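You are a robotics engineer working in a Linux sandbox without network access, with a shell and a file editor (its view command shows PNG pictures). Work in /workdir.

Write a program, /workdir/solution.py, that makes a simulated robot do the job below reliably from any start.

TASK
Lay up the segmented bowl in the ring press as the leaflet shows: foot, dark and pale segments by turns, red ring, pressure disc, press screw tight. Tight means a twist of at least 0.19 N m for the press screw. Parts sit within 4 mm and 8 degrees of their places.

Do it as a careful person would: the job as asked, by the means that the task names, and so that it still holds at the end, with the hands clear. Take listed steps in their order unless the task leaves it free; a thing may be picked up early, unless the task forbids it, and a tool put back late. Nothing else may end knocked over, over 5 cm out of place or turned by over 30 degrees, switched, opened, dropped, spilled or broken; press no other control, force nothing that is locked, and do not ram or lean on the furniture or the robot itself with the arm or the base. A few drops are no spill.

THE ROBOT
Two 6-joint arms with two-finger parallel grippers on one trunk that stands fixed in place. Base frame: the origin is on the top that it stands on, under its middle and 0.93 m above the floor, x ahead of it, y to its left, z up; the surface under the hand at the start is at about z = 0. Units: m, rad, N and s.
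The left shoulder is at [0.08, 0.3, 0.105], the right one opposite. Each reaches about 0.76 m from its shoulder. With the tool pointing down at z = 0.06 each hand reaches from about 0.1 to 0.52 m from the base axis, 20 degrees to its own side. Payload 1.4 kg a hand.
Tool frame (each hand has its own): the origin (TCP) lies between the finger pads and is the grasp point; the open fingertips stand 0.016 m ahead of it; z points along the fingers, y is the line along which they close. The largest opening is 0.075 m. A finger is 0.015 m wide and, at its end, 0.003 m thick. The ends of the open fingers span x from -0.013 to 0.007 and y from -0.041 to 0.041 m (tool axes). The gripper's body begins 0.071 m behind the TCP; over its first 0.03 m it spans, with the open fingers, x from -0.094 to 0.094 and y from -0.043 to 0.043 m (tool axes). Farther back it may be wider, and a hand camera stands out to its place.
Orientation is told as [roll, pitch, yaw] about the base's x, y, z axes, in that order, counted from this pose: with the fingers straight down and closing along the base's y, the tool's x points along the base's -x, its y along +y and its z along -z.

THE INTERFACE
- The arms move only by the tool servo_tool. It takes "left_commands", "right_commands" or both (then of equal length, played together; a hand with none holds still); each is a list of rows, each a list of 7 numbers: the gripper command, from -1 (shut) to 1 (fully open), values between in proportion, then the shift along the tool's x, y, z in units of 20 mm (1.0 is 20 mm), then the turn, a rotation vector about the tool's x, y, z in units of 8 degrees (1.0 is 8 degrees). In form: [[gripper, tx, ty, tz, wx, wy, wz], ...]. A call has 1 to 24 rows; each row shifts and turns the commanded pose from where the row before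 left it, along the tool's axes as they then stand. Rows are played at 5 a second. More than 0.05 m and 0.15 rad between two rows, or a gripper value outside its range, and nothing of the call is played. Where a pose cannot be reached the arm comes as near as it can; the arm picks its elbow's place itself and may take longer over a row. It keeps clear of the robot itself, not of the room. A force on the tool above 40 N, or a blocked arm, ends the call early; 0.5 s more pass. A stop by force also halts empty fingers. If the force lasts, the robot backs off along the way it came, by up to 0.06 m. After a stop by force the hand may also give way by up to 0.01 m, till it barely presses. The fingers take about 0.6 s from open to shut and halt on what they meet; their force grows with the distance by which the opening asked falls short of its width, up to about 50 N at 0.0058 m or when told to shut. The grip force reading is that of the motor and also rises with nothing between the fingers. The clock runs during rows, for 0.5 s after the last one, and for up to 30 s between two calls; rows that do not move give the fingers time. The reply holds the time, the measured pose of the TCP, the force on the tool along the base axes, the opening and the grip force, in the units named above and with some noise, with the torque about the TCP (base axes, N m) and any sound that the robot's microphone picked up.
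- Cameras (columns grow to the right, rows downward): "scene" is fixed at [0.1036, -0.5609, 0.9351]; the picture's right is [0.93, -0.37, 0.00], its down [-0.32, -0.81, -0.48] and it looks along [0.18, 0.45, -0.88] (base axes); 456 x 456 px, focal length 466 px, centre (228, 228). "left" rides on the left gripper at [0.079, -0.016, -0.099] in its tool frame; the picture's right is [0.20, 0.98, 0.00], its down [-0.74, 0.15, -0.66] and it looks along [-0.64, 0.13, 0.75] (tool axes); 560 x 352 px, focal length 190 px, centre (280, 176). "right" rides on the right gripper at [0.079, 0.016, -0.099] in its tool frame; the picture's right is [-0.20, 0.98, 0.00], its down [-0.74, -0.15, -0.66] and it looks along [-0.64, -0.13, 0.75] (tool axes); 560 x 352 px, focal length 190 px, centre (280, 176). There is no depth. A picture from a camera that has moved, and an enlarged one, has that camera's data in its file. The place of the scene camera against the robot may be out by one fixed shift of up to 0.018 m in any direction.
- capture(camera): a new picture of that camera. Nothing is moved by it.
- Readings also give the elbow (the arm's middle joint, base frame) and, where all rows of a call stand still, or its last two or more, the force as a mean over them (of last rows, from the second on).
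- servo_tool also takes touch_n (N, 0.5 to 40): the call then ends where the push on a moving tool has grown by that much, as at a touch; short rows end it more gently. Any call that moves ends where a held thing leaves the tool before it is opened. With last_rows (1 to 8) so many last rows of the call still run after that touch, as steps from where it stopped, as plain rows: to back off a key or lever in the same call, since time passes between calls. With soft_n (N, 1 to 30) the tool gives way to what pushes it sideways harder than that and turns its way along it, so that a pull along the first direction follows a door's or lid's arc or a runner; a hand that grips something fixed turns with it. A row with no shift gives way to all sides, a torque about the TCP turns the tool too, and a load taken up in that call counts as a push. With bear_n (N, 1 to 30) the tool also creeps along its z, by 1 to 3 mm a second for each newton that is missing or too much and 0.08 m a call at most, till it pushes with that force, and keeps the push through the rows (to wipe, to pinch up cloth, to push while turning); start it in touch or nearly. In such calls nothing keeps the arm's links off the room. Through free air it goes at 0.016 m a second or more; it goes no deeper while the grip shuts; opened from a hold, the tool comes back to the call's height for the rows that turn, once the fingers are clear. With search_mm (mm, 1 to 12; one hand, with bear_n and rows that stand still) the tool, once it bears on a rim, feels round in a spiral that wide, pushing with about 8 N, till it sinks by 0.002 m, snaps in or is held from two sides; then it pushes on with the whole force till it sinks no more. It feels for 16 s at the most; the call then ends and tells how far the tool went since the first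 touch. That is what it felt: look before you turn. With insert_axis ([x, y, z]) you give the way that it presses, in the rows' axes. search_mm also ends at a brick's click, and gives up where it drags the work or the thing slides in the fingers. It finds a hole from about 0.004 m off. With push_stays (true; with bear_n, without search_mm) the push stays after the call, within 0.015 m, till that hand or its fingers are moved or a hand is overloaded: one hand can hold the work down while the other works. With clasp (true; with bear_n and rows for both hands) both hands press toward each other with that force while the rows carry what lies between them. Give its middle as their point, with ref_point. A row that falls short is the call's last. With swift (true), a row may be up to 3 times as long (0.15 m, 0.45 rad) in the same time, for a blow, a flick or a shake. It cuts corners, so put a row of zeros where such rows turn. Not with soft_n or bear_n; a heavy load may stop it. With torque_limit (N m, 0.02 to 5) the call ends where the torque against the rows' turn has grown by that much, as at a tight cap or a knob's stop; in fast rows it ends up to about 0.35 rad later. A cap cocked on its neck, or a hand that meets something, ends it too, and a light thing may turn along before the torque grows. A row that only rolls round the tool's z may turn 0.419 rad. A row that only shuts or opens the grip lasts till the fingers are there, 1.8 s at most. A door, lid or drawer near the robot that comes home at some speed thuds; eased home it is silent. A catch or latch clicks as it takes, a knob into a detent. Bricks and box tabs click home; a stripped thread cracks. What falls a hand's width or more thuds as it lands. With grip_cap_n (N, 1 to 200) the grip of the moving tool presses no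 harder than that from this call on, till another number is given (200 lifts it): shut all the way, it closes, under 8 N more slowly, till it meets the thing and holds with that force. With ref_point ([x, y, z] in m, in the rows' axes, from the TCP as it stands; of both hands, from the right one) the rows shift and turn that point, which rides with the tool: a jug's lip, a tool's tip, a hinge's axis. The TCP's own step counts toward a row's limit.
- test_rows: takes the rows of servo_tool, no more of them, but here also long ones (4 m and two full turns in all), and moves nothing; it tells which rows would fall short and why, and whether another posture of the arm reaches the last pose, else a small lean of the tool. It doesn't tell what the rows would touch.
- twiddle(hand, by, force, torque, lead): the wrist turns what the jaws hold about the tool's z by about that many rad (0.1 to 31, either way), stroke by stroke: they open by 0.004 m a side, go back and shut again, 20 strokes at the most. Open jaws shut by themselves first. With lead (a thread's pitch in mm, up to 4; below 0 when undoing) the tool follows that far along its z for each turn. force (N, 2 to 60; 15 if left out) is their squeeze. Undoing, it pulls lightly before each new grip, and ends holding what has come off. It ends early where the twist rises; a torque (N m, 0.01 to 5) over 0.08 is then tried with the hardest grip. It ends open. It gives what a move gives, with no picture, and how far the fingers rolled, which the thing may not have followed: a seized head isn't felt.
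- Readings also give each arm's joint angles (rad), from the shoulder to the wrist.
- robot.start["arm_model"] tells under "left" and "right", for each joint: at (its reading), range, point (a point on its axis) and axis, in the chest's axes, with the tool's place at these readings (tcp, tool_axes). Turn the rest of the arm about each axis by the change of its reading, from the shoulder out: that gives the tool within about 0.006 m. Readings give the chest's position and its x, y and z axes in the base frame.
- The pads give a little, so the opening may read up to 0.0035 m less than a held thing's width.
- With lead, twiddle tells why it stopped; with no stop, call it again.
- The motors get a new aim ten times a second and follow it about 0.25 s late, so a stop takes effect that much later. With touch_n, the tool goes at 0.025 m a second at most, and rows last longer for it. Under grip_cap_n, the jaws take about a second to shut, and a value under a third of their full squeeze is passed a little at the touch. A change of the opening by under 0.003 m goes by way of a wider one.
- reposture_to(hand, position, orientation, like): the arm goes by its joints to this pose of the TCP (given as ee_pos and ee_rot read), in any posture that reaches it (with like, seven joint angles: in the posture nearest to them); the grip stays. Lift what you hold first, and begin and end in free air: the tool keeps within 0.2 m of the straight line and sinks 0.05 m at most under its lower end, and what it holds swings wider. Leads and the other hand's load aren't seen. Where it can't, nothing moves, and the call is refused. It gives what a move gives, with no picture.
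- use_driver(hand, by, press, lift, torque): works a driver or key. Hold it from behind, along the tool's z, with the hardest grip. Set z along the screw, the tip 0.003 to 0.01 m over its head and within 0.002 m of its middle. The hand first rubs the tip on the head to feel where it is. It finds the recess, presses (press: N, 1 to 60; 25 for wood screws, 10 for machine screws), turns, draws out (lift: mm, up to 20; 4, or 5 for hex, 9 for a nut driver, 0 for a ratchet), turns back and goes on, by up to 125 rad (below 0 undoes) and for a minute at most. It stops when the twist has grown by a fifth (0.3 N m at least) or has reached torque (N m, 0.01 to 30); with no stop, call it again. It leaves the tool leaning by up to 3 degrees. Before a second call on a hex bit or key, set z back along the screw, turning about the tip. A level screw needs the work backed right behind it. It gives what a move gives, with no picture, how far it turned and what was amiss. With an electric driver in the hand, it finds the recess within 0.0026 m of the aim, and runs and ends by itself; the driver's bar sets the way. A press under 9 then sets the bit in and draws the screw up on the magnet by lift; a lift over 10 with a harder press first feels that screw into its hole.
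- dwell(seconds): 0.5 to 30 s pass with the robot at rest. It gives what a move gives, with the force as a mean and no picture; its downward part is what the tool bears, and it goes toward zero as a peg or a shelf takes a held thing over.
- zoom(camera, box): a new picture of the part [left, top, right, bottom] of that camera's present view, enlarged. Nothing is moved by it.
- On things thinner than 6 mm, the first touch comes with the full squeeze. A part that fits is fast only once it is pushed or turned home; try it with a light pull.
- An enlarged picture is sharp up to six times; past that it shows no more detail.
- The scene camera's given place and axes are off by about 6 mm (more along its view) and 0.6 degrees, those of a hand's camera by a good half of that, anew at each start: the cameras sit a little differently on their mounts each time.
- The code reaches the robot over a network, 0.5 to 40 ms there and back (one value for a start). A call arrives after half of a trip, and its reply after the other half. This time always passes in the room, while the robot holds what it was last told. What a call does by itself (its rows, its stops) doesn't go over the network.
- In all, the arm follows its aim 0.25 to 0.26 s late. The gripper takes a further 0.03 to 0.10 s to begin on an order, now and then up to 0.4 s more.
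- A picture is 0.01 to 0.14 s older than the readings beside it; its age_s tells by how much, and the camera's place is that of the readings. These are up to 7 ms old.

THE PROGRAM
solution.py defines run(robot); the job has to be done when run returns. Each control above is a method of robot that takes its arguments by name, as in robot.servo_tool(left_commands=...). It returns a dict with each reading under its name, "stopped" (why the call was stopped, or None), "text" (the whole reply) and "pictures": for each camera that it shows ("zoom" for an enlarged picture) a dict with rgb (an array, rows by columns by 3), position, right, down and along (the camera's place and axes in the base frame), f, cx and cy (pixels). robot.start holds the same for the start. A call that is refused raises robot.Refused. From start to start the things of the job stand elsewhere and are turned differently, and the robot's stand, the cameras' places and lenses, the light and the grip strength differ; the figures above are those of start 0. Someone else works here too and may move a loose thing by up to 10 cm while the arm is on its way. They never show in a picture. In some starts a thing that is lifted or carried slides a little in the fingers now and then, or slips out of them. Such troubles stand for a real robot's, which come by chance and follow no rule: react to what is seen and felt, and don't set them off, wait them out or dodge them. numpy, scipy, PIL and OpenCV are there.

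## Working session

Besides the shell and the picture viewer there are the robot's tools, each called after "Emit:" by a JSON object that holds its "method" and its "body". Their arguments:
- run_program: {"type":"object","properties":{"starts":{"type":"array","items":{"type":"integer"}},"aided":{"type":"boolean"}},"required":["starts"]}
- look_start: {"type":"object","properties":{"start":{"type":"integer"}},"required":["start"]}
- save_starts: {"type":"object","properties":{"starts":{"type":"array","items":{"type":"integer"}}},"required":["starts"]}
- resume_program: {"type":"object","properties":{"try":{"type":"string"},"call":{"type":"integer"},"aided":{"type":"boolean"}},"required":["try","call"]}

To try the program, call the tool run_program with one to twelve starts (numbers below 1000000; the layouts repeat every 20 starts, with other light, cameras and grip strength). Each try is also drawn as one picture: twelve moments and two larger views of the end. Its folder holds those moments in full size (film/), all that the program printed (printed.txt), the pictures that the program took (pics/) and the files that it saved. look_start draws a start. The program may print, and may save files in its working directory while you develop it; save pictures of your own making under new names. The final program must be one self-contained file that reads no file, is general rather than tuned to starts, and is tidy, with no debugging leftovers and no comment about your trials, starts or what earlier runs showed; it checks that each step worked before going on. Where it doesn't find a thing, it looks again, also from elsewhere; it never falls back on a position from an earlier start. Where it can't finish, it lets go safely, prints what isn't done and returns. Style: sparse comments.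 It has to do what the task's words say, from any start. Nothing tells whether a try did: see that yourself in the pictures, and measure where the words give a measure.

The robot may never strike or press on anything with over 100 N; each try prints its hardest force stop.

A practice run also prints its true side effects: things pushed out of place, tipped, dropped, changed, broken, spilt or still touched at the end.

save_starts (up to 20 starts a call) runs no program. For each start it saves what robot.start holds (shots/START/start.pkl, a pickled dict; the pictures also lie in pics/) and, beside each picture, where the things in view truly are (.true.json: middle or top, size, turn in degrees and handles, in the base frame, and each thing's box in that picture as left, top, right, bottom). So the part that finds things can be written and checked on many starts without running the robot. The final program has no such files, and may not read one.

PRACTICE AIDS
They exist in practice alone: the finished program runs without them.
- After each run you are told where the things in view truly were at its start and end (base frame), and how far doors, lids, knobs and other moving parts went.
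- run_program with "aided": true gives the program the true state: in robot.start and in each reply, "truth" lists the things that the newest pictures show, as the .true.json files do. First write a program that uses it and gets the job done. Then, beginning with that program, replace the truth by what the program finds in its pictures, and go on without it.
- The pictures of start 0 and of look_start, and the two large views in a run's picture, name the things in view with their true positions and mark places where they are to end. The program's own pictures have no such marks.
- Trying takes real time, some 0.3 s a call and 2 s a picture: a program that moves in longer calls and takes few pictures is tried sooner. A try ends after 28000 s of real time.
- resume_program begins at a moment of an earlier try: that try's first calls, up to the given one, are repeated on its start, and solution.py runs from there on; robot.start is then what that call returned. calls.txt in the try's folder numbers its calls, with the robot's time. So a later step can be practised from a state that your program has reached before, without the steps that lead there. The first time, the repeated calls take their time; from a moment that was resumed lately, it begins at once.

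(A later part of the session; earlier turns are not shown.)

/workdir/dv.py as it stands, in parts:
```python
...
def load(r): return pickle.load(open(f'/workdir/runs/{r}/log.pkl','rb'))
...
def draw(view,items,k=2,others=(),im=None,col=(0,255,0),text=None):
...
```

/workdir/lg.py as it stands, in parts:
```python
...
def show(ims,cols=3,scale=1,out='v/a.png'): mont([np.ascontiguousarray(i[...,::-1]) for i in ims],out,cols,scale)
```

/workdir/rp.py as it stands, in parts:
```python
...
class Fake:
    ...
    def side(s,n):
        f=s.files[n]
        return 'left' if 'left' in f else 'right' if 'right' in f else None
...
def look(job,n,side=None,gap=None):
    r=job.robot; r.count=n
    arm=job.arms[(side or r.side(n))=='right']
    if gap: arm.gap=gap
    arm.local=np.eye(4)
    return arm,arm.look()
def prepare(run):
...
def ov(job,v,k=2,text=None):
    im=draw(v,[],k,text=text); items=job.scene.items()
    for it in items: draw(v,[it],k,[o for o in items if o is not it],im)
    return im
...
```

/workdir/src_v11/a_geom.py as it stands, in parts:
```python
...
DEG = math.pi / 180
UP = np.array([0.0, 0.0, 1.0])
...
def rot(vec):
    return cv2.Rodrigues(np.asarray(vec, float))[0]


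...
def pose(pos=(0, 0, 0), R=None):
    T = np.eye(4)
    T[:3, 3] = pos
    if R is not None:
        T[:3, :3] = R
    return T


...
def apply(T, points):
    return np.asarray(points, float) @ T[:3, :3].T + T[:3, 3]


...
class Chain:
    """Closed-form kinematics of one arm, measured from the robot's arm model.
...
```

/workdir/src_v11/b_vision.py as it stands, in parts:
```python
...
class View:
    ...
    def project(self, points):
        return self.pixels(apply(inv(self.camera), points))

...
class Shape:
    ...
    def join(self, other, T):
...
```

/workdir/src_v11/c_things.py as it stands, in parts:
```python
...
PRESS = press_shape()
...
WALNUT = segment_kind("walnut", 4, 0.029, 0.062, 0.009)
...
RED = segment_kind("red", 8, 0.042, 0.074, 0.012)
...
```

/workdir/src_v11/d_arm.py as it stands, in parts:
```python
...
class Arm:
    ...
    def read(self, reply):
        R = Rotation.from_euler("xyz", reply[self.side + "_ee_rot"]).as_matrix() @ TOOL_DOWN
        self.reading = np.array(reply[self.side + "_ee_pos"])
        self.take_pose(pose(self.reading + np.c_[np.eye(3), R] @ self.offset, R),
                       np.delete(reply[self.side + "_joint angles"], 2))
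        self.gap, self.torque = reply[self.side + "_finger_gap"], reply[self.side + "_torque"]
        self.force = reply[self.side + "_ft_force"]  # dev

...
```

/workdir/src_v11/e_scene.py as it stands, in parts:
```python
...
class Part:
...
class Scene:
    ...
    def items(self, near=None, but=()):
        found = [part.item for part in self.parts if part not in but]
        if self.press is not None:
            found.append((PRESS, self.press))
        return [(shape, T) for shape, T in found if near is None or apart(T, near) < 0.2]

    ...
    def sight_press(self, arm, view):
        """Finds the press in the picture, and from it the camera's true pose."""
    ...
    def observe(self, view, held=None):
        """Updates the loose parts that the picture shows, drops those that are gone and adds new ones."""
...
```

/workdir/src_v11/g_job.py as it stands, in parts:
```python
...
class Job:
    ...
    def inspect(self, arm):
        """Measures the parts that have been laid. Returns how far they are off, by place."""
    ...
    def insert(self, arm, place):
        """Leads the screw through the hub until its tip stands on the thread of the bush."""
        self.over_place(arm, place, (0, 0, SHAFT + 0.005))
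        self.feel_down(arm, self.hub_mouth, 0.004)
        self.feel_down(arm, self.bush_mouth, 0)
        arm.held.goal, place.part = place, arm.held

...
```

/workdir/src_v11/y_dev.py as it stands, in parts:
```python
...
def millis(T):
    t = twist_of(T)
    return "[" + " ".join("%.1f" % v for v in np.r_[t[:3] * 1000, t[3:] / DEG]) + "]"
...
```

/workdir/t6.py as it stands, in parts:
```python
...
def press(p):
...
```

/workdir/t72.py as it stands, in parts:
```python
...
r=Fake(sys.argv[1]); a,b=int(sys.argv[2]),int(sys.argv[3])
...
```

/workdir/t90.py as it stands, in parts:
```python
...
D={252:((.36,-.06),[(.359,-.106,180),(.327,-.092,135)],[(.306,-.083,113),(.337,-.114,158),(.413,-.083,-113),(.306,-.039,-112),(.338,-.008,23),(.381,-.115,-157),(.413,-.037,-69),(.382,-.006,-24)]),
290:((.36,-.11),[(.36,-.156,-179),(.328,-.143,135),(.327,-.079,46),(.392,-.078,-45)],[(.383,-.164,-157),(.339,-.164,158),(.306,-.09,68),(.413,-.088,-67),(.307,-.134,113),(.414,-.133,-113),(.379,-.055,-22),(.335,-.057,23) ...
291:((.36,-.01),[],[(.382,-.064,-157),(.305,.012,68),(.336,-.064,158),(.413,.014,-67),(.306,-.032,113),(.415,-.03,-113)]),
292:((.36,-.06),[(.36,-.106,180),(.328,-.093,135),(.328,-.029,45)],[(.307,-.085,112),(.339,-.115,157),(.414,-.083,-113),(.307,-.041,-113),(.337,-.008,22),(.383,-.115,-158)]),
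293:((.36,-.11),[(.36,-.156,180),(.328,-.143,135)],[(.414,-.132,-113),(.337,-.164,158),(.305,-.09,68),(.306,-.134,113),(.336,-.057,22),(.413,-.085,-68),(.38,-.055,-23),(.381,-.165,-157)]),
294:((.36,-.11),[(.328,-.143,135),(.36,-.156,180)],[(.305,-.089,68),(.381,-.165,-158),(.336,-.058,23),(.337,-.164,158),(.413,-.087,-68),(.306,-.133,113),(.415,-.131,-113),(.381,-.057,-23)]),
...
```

```bash
cd /workdir; cat t72.py | head -20; cat > t92.py <<'E'
import sys
from rp import *
cv2.setNumThreads(1)
for run in sys.argv[1:]:
    job,ns=prepare(run); r=job.robot; sc=job.scene
    print(run,'press',millis(sc.press))
    # audit pictures: a zoom followed at once by a capture
    au=[n for n in ns if r.side(n) is None and n+1 in r.files and r.side(n+1)]
    for n in au:
        sc.parts=[]
        for pl in job.places[:17]:
            p=Part(pl.kind,sc.press@pl.T); p.goal=pl; pl.part=p; sc.parts.append(p)
        r.count=n; arm=job.arms[r.side(n+1)=='right']; arm.gap=0.04; arm.local=np.eye(4)
        m=job.inspect(arm); red={pl:v for pl,v in m.items() if pl.kind is RED}
        if len(red)>=6: print(n,arm.side[0],' '.join('%4.1f/%4.1f(%.1f)'%(-red[pl][0]*1e3,red[pl][1]*1e3,pl.part.score) if pl in red else '      -       ' for pl in job.places[9:17]),flush=True)
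E
python t92.py 040_start297 040_start290 040_start300 > /tmp/a0 2>&1 & python t92.py 040_start296 040_start293 040_start292 040_start294 > /tmp/a1 2>&1; wait; cat /tmp/a0 /tmp/a1
```

```text
from rp import *
import sys
r=Fake(sys.argv[1]); a,b=int(sys.argv[2]),int(sys.argv[3])
s=''
for c in r.calls[a-1:b]:
    n=int(c[0]); k=c[3]
    if n in r.files:
        j=json.load(open(r.files[n][:-3]+'json')); s+=' %d:%s%s(%d,%d,%d)'%(n,k[0].upper(),(r.side(n) or ' ')[0].strip(),*(np.array(j['position'])*1000))
    else: s+=' %s%.1f'%(k[0],float(c[1])-float(r.calls[n-2][1]))
print(s)
040_start297 press [311.4 -112.5 42.0 0.0 0.0 -0.6]
672 r  2.1/ 0.4(0.7)  0.0/ 0.3(0.8) -0.2/-0.7(0.8) -0.1/-0.7(0.8)  0.0/ 0.2(0.8)  2.0/-1.5(0.7) -0.0/ 0.5(0.8)  2.6/-0.0(0.6)
675 r  2.1/ 0.5(0.8)  1.7/ 0.5(0.8) -0.1/-0.5(0.7) -0.0/-0.4(0.8)  0.0/ 0.1(0.7)  1.5/-1.4(0.9)  0.0/ 0.2(0.9)  2.3/-0.0(0.7)
678 r  2.3/ 0.5(0.7)  0.2/ 0.3(0.7) -0.4/-0.6(0.8) -0.5/-0.7(0.8)  0.0/ 0.1(0.8)  2.0/-1.8(0.7) -0.0/ 0.2(0.8)  2.2/ 0.0(0.8)
040_start290 press [351.7 -118.4 42.0 0.0 0.0 -1.4]
599 r  0.4/-0.1(0.7)  0.0/-0.4(0.8)  1.4/ 0.5(0.8)  1.4/ 0.3(0.8) -0.6/-1.2(0.8)  1.7/-0.4(0.7) -0.0/ 0.0(0.8)  0.0/-0.4(0.9)
040_start300 press [351.5 -8.3 42.0 0.0 0.0 0.5]
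741 r -0.2/ 0.2(0.7) -0.4/-0.7(0.7)  0.8/-0.4(0.9) -1.2/-1.0(0.8)  0.2/-0.7(0.7) -0.3/-1.2(0.8)  1.1/-0.6(0.8) -0.0/ 0.7(0.9)
040_start296 press [347.8 -18.7 42.0 0.0 0.0 -1.7]
714 r  1.4/ 0.3(0.7)  1.2/ 0.3(0.7) -1.0/-0.2(0.8)  0.9/-0.6(0.8)  0.5/-1.7(0.8)  0.5/-0.3(0.7) -0.0/-0.6(0.8)  2.1/-0.0(0.8)
717 r  1.5/ 0.4(0.7) -0.0/ 0.4(0.7) -0.9/-0.3(0.7)  0.7/-0.6(0.7) -0.6/-2.0(0.7)  0.6/-0.2(0.8)       -         1.6/ 0.1(0.6)
040_start293 press [359.2 -108.6 42.0 0.0 0.0 0.4]
581 r  1.4/ 0.2(0.7)  0.0/-0.4(0.8) -0.0/ 0.4(0.8)  1.1/-0.2(0.8) -0.0/-0.1(0.8)  1.4/-0.2(0.7)  0.0/-0.3(0.9)  1.5/ 0.5(0.7)
584 r  1.4/ 0.4(0.7) -0.0/-0.2(0.8)  0.5/ 0.6(0.8)  1.4/-0.4(0.8) -0.0/-0.0(0.9) -0.8/ 0.2(0.8) -0.7/-0.2(0.8)  1.3/ 0.8(0.7)
040_start292 press [358.3 -62.2 42.0 0.0 0.0 -0.1]
761 r  1.4/ 0.7(0.7)  0.9/ 0.5(0.8) -0.7/ 0.4(0.7)  0.2/ 0.0(0.7)  0.4/-1.0(0.7) -0.0/ 0.4(0.8)  1.5/-1.2(0.8)  1.4/-0.9(0.7)
040_start294 press [358.1 -113.5 42.0 0.0 0.0 -1.8]
672 r -0.5/ 0.5(0.6) -1.1/-0.2(0.6) -1.2/-0.2(0.8)  0.8/-1.2(0.8) -0.6/-0.4(0.7) -0.5/-1.2(0.6) -0.6/-0.4(0.7) -0.3/ 0.5(0.8)
675 r  0.5/ 0.5(0.7) -1.1/-0.2(0.6) -1.4/ 0.0(0.8)  0.8/-1.1(0.8)  0.0/-0.2(0.8)       -         1.9/-0.6(0.7)  0.0/ 0.4(0.9)
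```

```bash
cd /workdir; cat > t93.py <<'E'
import sys
from rp import *
cv2.setNumThreads(1)
ns_={}; exec(open('t90.py').read().split('for s,(c')[0],ns_); D=ns_['D']
ims=[]
for s,n in((290,599),(297,675)):
    job,ns=prepare('040_start%d'%s); r=job.robot; sc=job.scene
    for pl in job.places[:17]:
        p=Part(pl.kind,sc.press@pl.T); p.goal=pl; pl.part=p; sc.parts.append(p)
    r.count=n; arm=job.arms[r.side(n+1)=='right']; arm.gap=0.04; arm.local=np.eye(4)
    v=arm.look(apply(sc.press,PRESS.corners)); sc.sight_press(arm,v)
    c,_,reds=D[s]; k=3
    a=draw(v,[],k); b=a.copy(); d=a.copy()
    for im,poses in((b,[sc.press@pose((x-c[0],y-c[1],0.0375),rot(UP*(round((np.degrees(np.arctan2(y-c[1],x-c[0]))-22.5)/45)*45+22.5-90)*DEG)) for x,y,_ in reds]),):
        for T in poses:
            P=apply(T,RED.shape.corners); P=P[P[:,2]>T[2,3]]; px=(v.project(P)+0.5)*k-0.5
            for q in px: cv2.circle(im,tuple(np.round(q).astype(int)),2,(0,255,0),-1)
    ctr=(v.project(apply(sc.press,np.array([[0,0,0.04]])))[0]*k).astype(int); h=330
    for im in(a,b):
        im=np.pad(im,((h,h),(h,h),(0,0)))[ctr[1]:ctr[1]+2*h,ctr[0]:ctr[0]+2*h]; ims.append((np.clip((im/255.)**0.7,0,1)*255).astype(np.uint8))
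show(ims,2,1)
E
python t93.py
```

```text
(no output)
```

View /workdir/v/a.png

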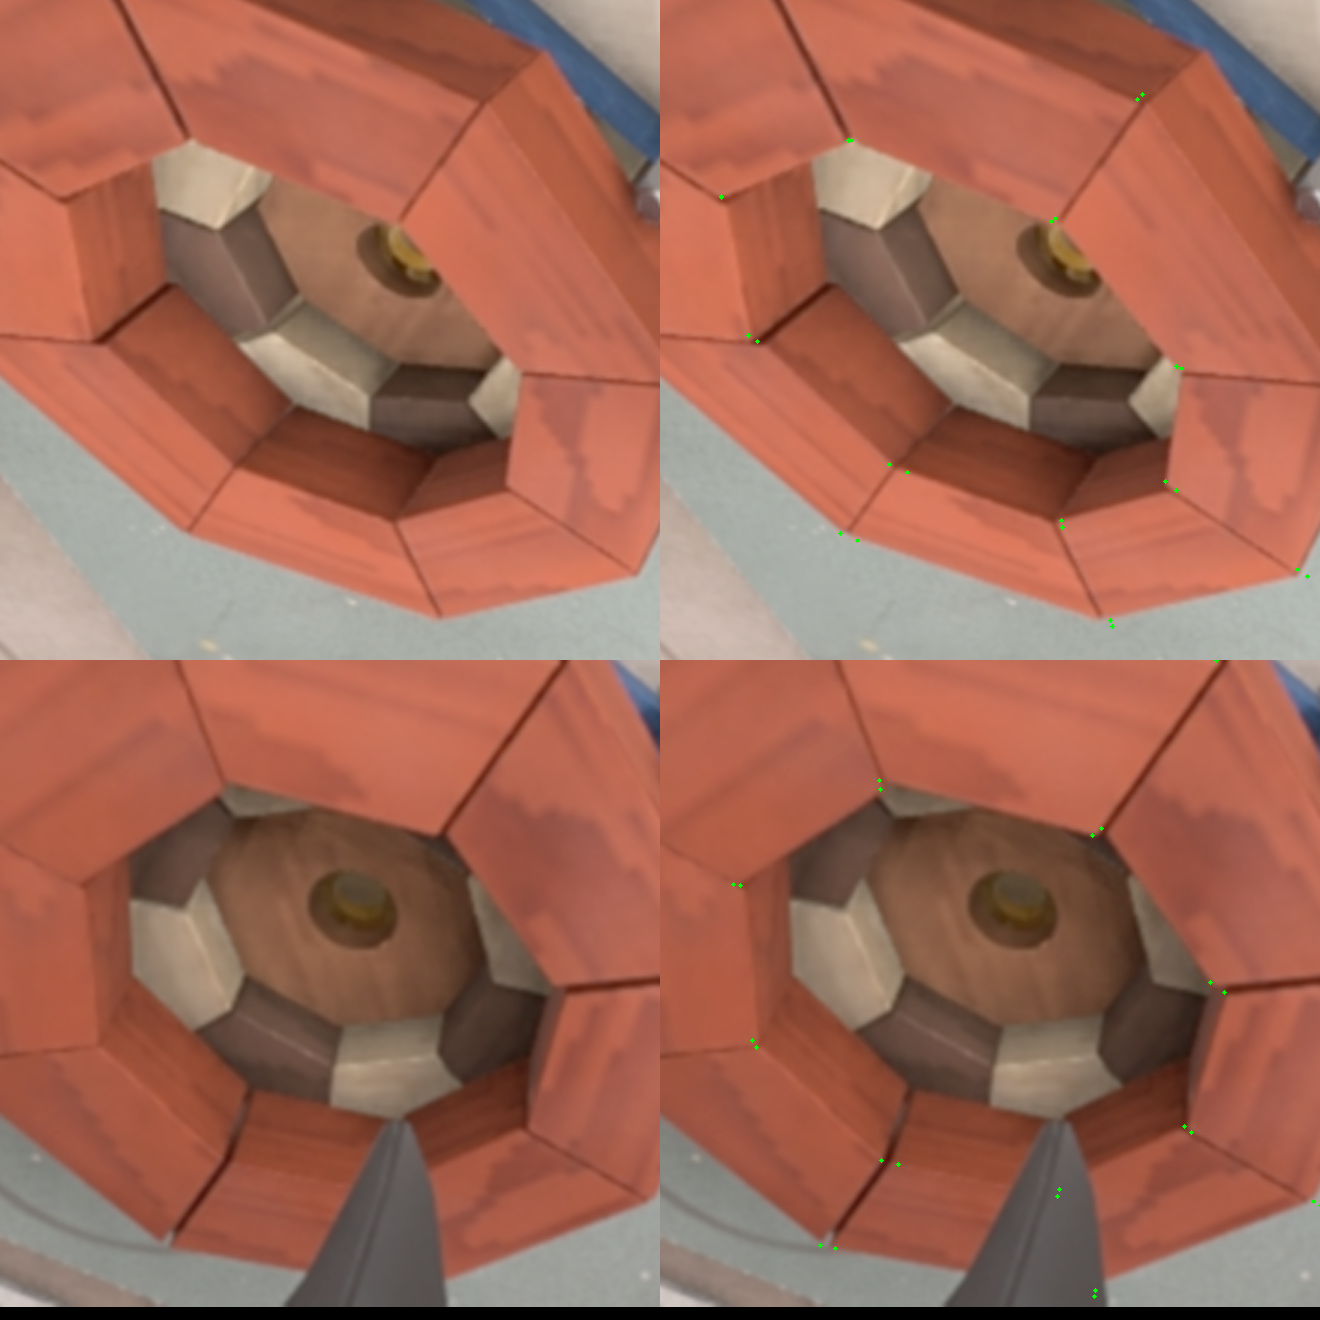

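```bash
cd /workdir; python t72.py 040_start295 60 420 | sed -E 's/ s[0-9.]+/ ./g; s/ t0\.[0-9]/t/g; s/( \.)+/ ./g' | fold -w 220 | head -40; python - <<'E'
from dv import *
s=pickle.load(open('shots/1001/start.pkl','rb'))
for side in('left','right'):
    c=Chain(s['arm_model'][side],np.array(s['chest position'])); print(side,c.low/DEG,c.high/DEG,c.base*1000)
E
sed -n 77,146p src/a_geom.py
```

```text
 60:Z(331,205,118) . 63:Z(331,205,148) . 65:Z(281,48,197) . 67:Z(272,60,148) . 70:Z(274,57,150) . 79:Z(282,48,152) . 83:Z(283,48,181) . 85:Z(221,93,261) 86:Cl(221,93,261)tt . 90:Cl(114,62,168) . 92:Cl(423,146,180) . 94:Z
(421,142,152) . 96:Z(423,142,132) . 99:Z(424,141,161) . 101:Z(294,88,205) . 103:Z(294,88,189) . 105:Z(294,88,173) . 108:Z(301,90,172) . 112:Z(301,89,160) . 116:Z(303,90,189) . 118:Cl(257,318,176) . 120:Z(258,318,148) . 1
23:Z(261,316,128) . 126:Z(261,316,158) . 128:Z(251,16,210) . 130:Z(246,14,189) . 132:Z(244,14,169) . 135:Z(251,15,173) . 138:Z(254,17,165) . 142:Z(256,16,193) . 144:Cl(352,125,164) . 146:Z(349,126,139) . 149:Z(353,122,11
7) . 153:Z(353,124,152) . 155:Z(251,-73,200) . 157:Z(255,-75,182) . 160:Z(256,-78,161) . 164:Z(253,-72,159) . 167:Z(253,-70,152) . 171:Z(253,-70,182) . 174:Cr(316,31,147) . 178:Z(295,-123,269) 179:Cr(295,-123,269) . 182:
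Cl(278,269,181) . 184:Z(278,264,150) . 186:Z(279,267,131) . 190:Z(282,269,163) . 192:Z(233,193,168) 193:Cl(233,193,168) . 199:Cl(236,191,160) . 202:Cr(235,-7,163) . 204:Z(231,-5,135) . 207:Z(233,-6,113) . 211:Z(236,-4,14
7) . 213:Z(307,-112,188) . 215:Z(307,-109,174) . 217:Z(305,-108,158) . 221:Z(303,-103,157) . 225:Z(304,-103,147) . 229:Z(304,-102,176)tt . 233:Cr(45,38,147) t2.7ttttttttttttttttttttttttttttttttttttttttttttttttttttttttttt
ttttttttttttttttt t1.0 . 314:Cl(112,385,141) .ttttttttttttttttttttttttttttttttttttttttttttttttttttttttttttttttttttttttttttttttttttttttttttttttttttttttt
left [-148.  -88.    2.  -88.    2. -118.] [173. 118. 175.  88. 178. 118.] [ 60.  300.1 105. ]
right [-148.  -88.    2.  -88.    2. -118.] [173. 118. 175.  88. 178. 118.] [  60.  -299.9  105. ]
# ---------------------------------------------------------------- kinematics

def margin_of(q, low, high):
    """Distance in rad to the nearest joint limit."""
    return -1.0 if q is None else float(min((q - low).min(), (high - q).min()))


class Chain:
    """Closed-form kinematics of one arm, measured from the robot's arm model.

    Joints: swing, shoulder, elbow, wrist pitch, wrist lean, roll.
    """

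    def __init__(self, model, chest):
        keep = [0, 1, 3, 4, 5, 6]
        at = np.array(model["at"])[keep]
        point = np.array(model["point"])[keep] + chest
        axis = np.array(model["axis"])[keep]
        self.low, self.high = np.array(model["range"])[keep].T
        self.side = -np.sign(axis[0, 2])
        self.base = np.array([point[0, 0], point[0, 1], point[1, 2]])
        self.offset = norm(point[1, :2] - point[0, :2])
        self.upper, self.fore = norm(point[2] - point[1]), norm(point[3] - point[2])
        self.bend = math.asin((point[3, 2] - point[2, 2]) / self.fore) + at[1] + at[2]
        wrist = point[5] + axis[5] * ((point[4] - point[5]) @ axis[5])
        self.neck = norm(wrist - point[3])
        self.tool = np.array(model["tool_axes"]) @ (np.array(model["tcp"]) + chest - wrist)

    def frames(self, q):
        """Tool pose, with a point on and the direction of each joint's axis."""
        Z = rot((0, 0, -self.side * q[0]))
        out, across = Z[:, 0], Z[:, 1]
        shoulder = self.base + self.offset * out
        elbow = shoulder + self.upper * (math.sin(q[1]) * out + math.cos(q[1]) * UP)
        rise = self.bend - q[1] - q[2]
        knuckle = elbow + self.fore * (math.cos(rise) * out + math.sin(rise) * UP)
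        P = Z @ rot((0, q[1] + q[2] + q[3] - math.pi, 0))
        wrist = knuckle - self.neck * P[:, 2]
        L = P @ rot((self.side * (q[4] - math.pi / 2), 0, 0))
        R = L @ rot((0, 0, self.side * q[5])) @ TOOL_DOWN
        points = np.array([self.base, shoulder, elbow, knuckle, wrist, wrist])
        axes = np.array([-self.side * UP, across, across, across, self.side * P[:, 0], self.side * L[:, 2]])
        return pose(wrist + R @ self.tool, R), points, axes

    def forward(self, q):
        return self.frames(q)[0]

    def inverse(self, T):
        """Joint angles for a tool pose (joint limits not applied), or None."""
        wrist = T[:3, 3] - T[:3, :3] @ self.tool - self.base
        swing = math.atan2(wrist[1], wrist[0])
        M = rot((0, 0, -swing)) @ T[:3, :3] @ TOOL_DOWN
        pitch = math.atan2(M[0, 2], M[2, 2])
        lean = -math.asin(max(-1.0, min(1.0, M[1, 2])))
        roll = math.atan2(M[1, 0], M[1, 1])
        r = math.hypot(wrist[0], wrist[1]) - self.offset + self.neck * math.sin(pitch)
        h = wrist[2] + self.neck * math.cos(pitch)
        span = math.hypot(r, h)
        c = (self.upper ** 2 + span ** 2 - self.fore ** 2) / (2 * self.upper * span)
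        if abs(c) > 0.995:
            return None
        a = math.atan2(h, r) + math.acos(c)
        rise = math.atan2(h - self.upper * math.sin(a), r - self.upper * math.cos(a))
        shoulder = math.pi / 2 - a
        elbow = self.bend - shoulder - rise
        return np.array([-self.side * swing, shoulder, elbow, pitch + math.pi - shoulder - elbow,
                         math.pi / 2 + self.side * lean, self.side * roll])

    def reaches(self, path):
        return all(margin_of(q, self.low, self.high) >= 0 for q in path)
```

```bash
cd /workdir; python t72.py 040_start295 230 1841 | sed -E 's/ s[0-9.]+/ ./g; s/ t[0-9.]+/t/g; s/( \.)+/ ./g' | python -c "
import sys,re
print(re.sub(r't{3,}',lambda m:' T%d '%len(m[0]),sys.stdin.read()))" | fold -w 220 | head -24; cat > t94.py <<'E'
import sys
from rp import *
cv2.setNumThreads(1)
job,ns=prepare('040_start295'); r=job.robot; sc=job.scene
print(millis(sc.press)); ims=[]
for n in map(int,sys.argv[1:]):
    arm,v=look(job,n,r.side(n) or 'left',0.046); sc.parts=[]; sc.observe(v)
    print(n,[(p.kind.name,millis(p.T),round(p.score,2)) for p in sc.parts if p.T[0,3]<0.2 and p.T[1,3]>0]); ims.append(ov(job,v,2,str(n)))
show(ims,2,0.55)
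E
python t94.py 90 233 314 182
```

```text
tt . 233:Cr(45,38,147) T78  . 314:Cl(112,385,141) . T169  . 486:Cl(108,381,132) . T169  . 660:Cl(149,241,90) . 662:Cl(190,241,271) . 664:Cl(196,280,270) . 666:Cl(241,180,270)tt . 670:Cl(151,207,156) . 672:Cl(189,242,272)
 . 674:Cl(197,278,271) . 676:Cl(198,316,268) T64  . 743:Cr(-4,83,158) . 746:Cl(195,278,268) . 748:Cl(188,240,271) . 750:Cl(269,233,272) T84  . 837:Cr(-8,74,142) . 840:Cl(199,281,269) . 842:Cl(186,242,269) . 844:Cl(271,23
3,272) T95  . 941:Cl(151,288,184) . 943:Z(115,285,158) . 946:Z(122,285,139) . 951:Z(136,287,168) . 953:Z(280,190,191) 954:Cl(280,190,191) . 960:Cl(281,196,184) . 962:Cl(145,171,166) . 964:Z(141,172,139) . 966:Z(142,171,1
17) . 970:Z(145,171,149) . 972:Z(395,100,193) . 974:Z(396,105,173) . 976:Z(396,103,150) . 978:Z(391,104,151) . 981:Z(389,102,143) . 985:Z(390,102,172) . 987:Cl(408,292,178) . 989:Cl(308,334,173) . 991:Z(291,353,141) . 99
4:Z(288,373,117) . 998:Z(293,372,151) . 1000:Z(320,87,210) . 1002:Z(321,86,191) . 1004:Z(320,85,172) . 1006:Z(314,81,171) . 1011:Z(315,82,163) . 1015:Z(315,82,191) T34  . 1051:Cl(149,196,163) . 1053:Cl(188,241,272) . 105
5:Cl(196,278,269) . 1057:Cl(200,317,272) T38  . 1097:Cl(135,194,175) . 1099:Cl(185,243,271) . 1101:Cl(198,277,270) . 1103:Cl(198,316,270) T35  . 1140:Cl(156,218,141) . 1142:Cl(187,241,271) . 1144:Cl(196,279,270) . 1146:C
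l(200,315,270) T32  . 1180:Cl(171,217,122) . 1182:Cl(187,240,271) . 1184:Cl(197,277,271) . 1186:Cl(199,318,268) T32  . 1220:Cl(154,198,156) . 1222:Cl(187,241,269) . 1224:Cl(196,278,271) . 1226:Cl(200,316,270) T32  . 1260
:Cl(159,207,139) . 1262:Cl(186,240,270) . 1264:Cl(197,277,270) . 1266:Cl(198,317,268) T36  . 1304:Cl(135,189,182) . 1306:Cl(188,242,272) . 1308:Cl(198,277,270) . 1310:Cl(198,318,268) T39  . 1351:Cl(-6,154,163) . 1353:Cl(
130,-6,280) . 1355:Cl(152,89,284) . 1357:Cl(212,22,281) T26  . 1385:Cl(100,37,178) T27  . 1415:Cr(-22,126,176) . 1418:Cl(197,276,269) . 1420:Cl(186,242,272) . 1422:Cl(244,177,272) T39  . 1463:Cl(37,221,161) . 1465:Cl(189
,241,269) . 1467:Cl(197,278,272) . 1469:Cl(198,318,267) T37  . 1508:Cl(128,206,185) T65  . 1575:Cl(10,178,175) . 1577:Cl(154,88,283) . 1579:Cl(204,121,284) . 1581:Cl(213,23,281) T26  . 1609:Cl(77,36,175) . 1611:Cl(132,-8
,280) . 1613:Cl(210,22,282) . 1615:Cl(152,91,284) T14  . 1632:Cr(599,-430,151) T17  . 1652:Cl(130,222,177) T69  . 1723:Cl(33,185,191) . 1725:Cl(153,90,286) . 1727:Cl(133,-8,283) . 1729:Cl(210,23,281) T34  . 1765:Cl(65,66
,188) . 1767:Cl(154,88,281) . 1769:Cl(211,22,282) . 1771:Cl(126,-7,283) T26  . T30  . 1834:Cl(168,201,173) . 1836:Cl(187,242,272) . 1838:Cl(197,277,269) . 1840:Cl(245,180,273) .

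[356.0 -16.9 42.0 0.0 0.0 -1.2]
90 []
233 [('walnut', '[92.2 147.2 12.7 0.8 -1.0 -133.8]', 0.79)]
314 [('walnut', '[197.8 332.9 24.5 15.9 1.7 142.5]', 0.53)]
182 []
```

View /workdir/v/a.png

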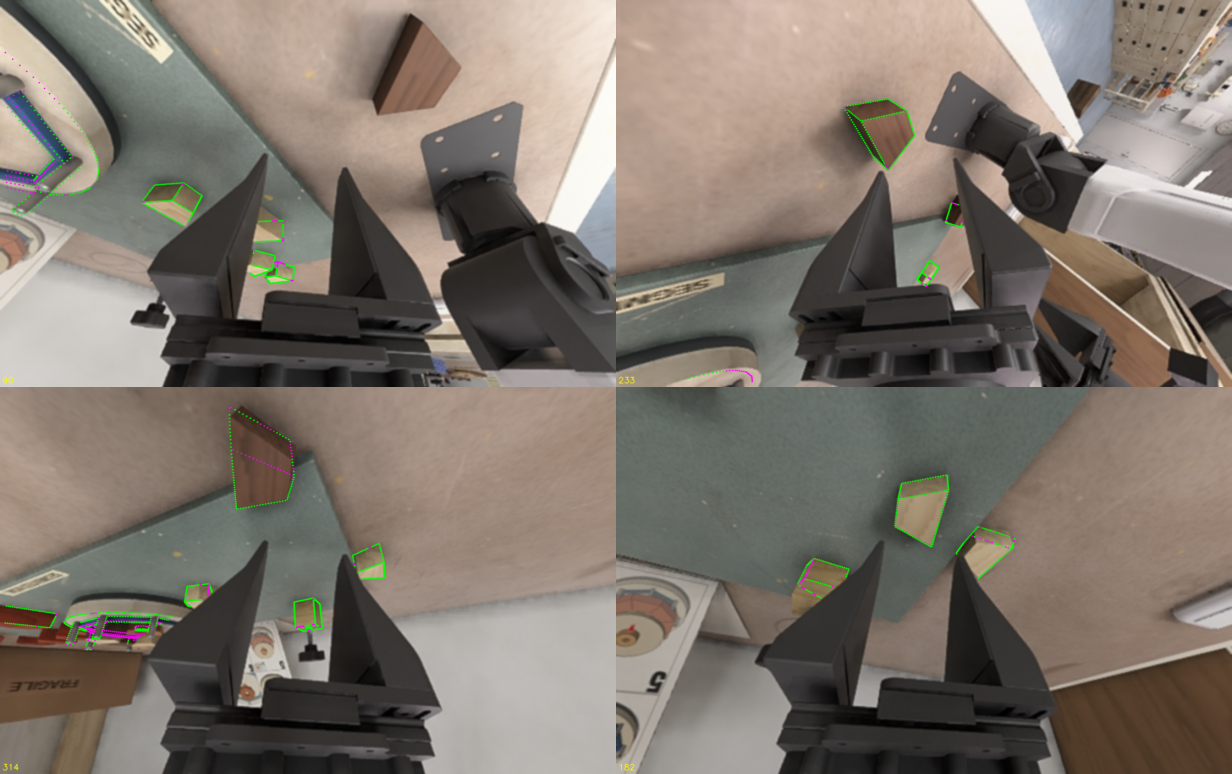

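```bash
cd /workdir; cat > t94.py <<'E'
import sys
from rp import *
cv2.setNumThreads(1)
job,ns=prepare('040_start295'); r=job.robot; sc=job.scene
ims=[]
for n in map(int,sys.argv[1:]):
    arm,v=look(job,n,r.side(n) or 'left',0.046); sc.parts=[]; sc.observe(v)
    print(n,[(p.kind.name,millis(p.T),round(p.score,2)) for p in sc.parts if p.kind is WALNUT]); ims.append(ov(job,v,2,str(n)))
show(ims,2,0.55)
E
python t94.py 1609 1611 1613 1615 1632 1652; python - <<'E'
import sys; sys.path.insert(0,'/workdir')
E
sed -n 1795,1841p runs/040_start295/calls.txt | grep -v test_rows | head -20
```

```text
1609 []
1611 [('walnut', '[332.8 -26.2 27.4 -38.1 -1.8 87.0]', 0.62), ('walnut', '[93.7 132.6 27.8 22.9 34.1 -132.5]', 0.73), ('walnut', '[449.7 -11.6 28.1 -1.2 37.1 -5.4]', 0.88)]
1613 [('walnut', '[311.8 -15.7 54.0 -5.5 1.5 86.6]', 0.7), ('walnut', '[437.5 -26.6 29.3 56.2 -17.5 155.2]', 0.62), ('walnut', '[93.6 135.4 23.1 -34.5 20.4 119.9]', 0.46)]
1615 [('walnut', '[448.3 -53.7 20.6 23.5 7.7 116.9]', 0.87)]
1632 []
1652 [('walnut', '[92.7 141.2 16.7 -8.1 -20.6 -133.1]', 0.59)]
1798 689.6 s servo_tool
1799 692.9 s servo_tool
1800 693.7 s servo_tool
1831 699.0 s servo_tool
1832 699.9 s servo_tool
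1833 703.5 s servo_tool
1834 703.5 s capture
1835 705.9 s servo_tool
1836 706.0 s capture
1837 709.8 s servo_tool
1838 709.8 s capture
1839 712.3 s servo_tool
1840 712.4 s capture
1841 716.4 s servo_tool
```

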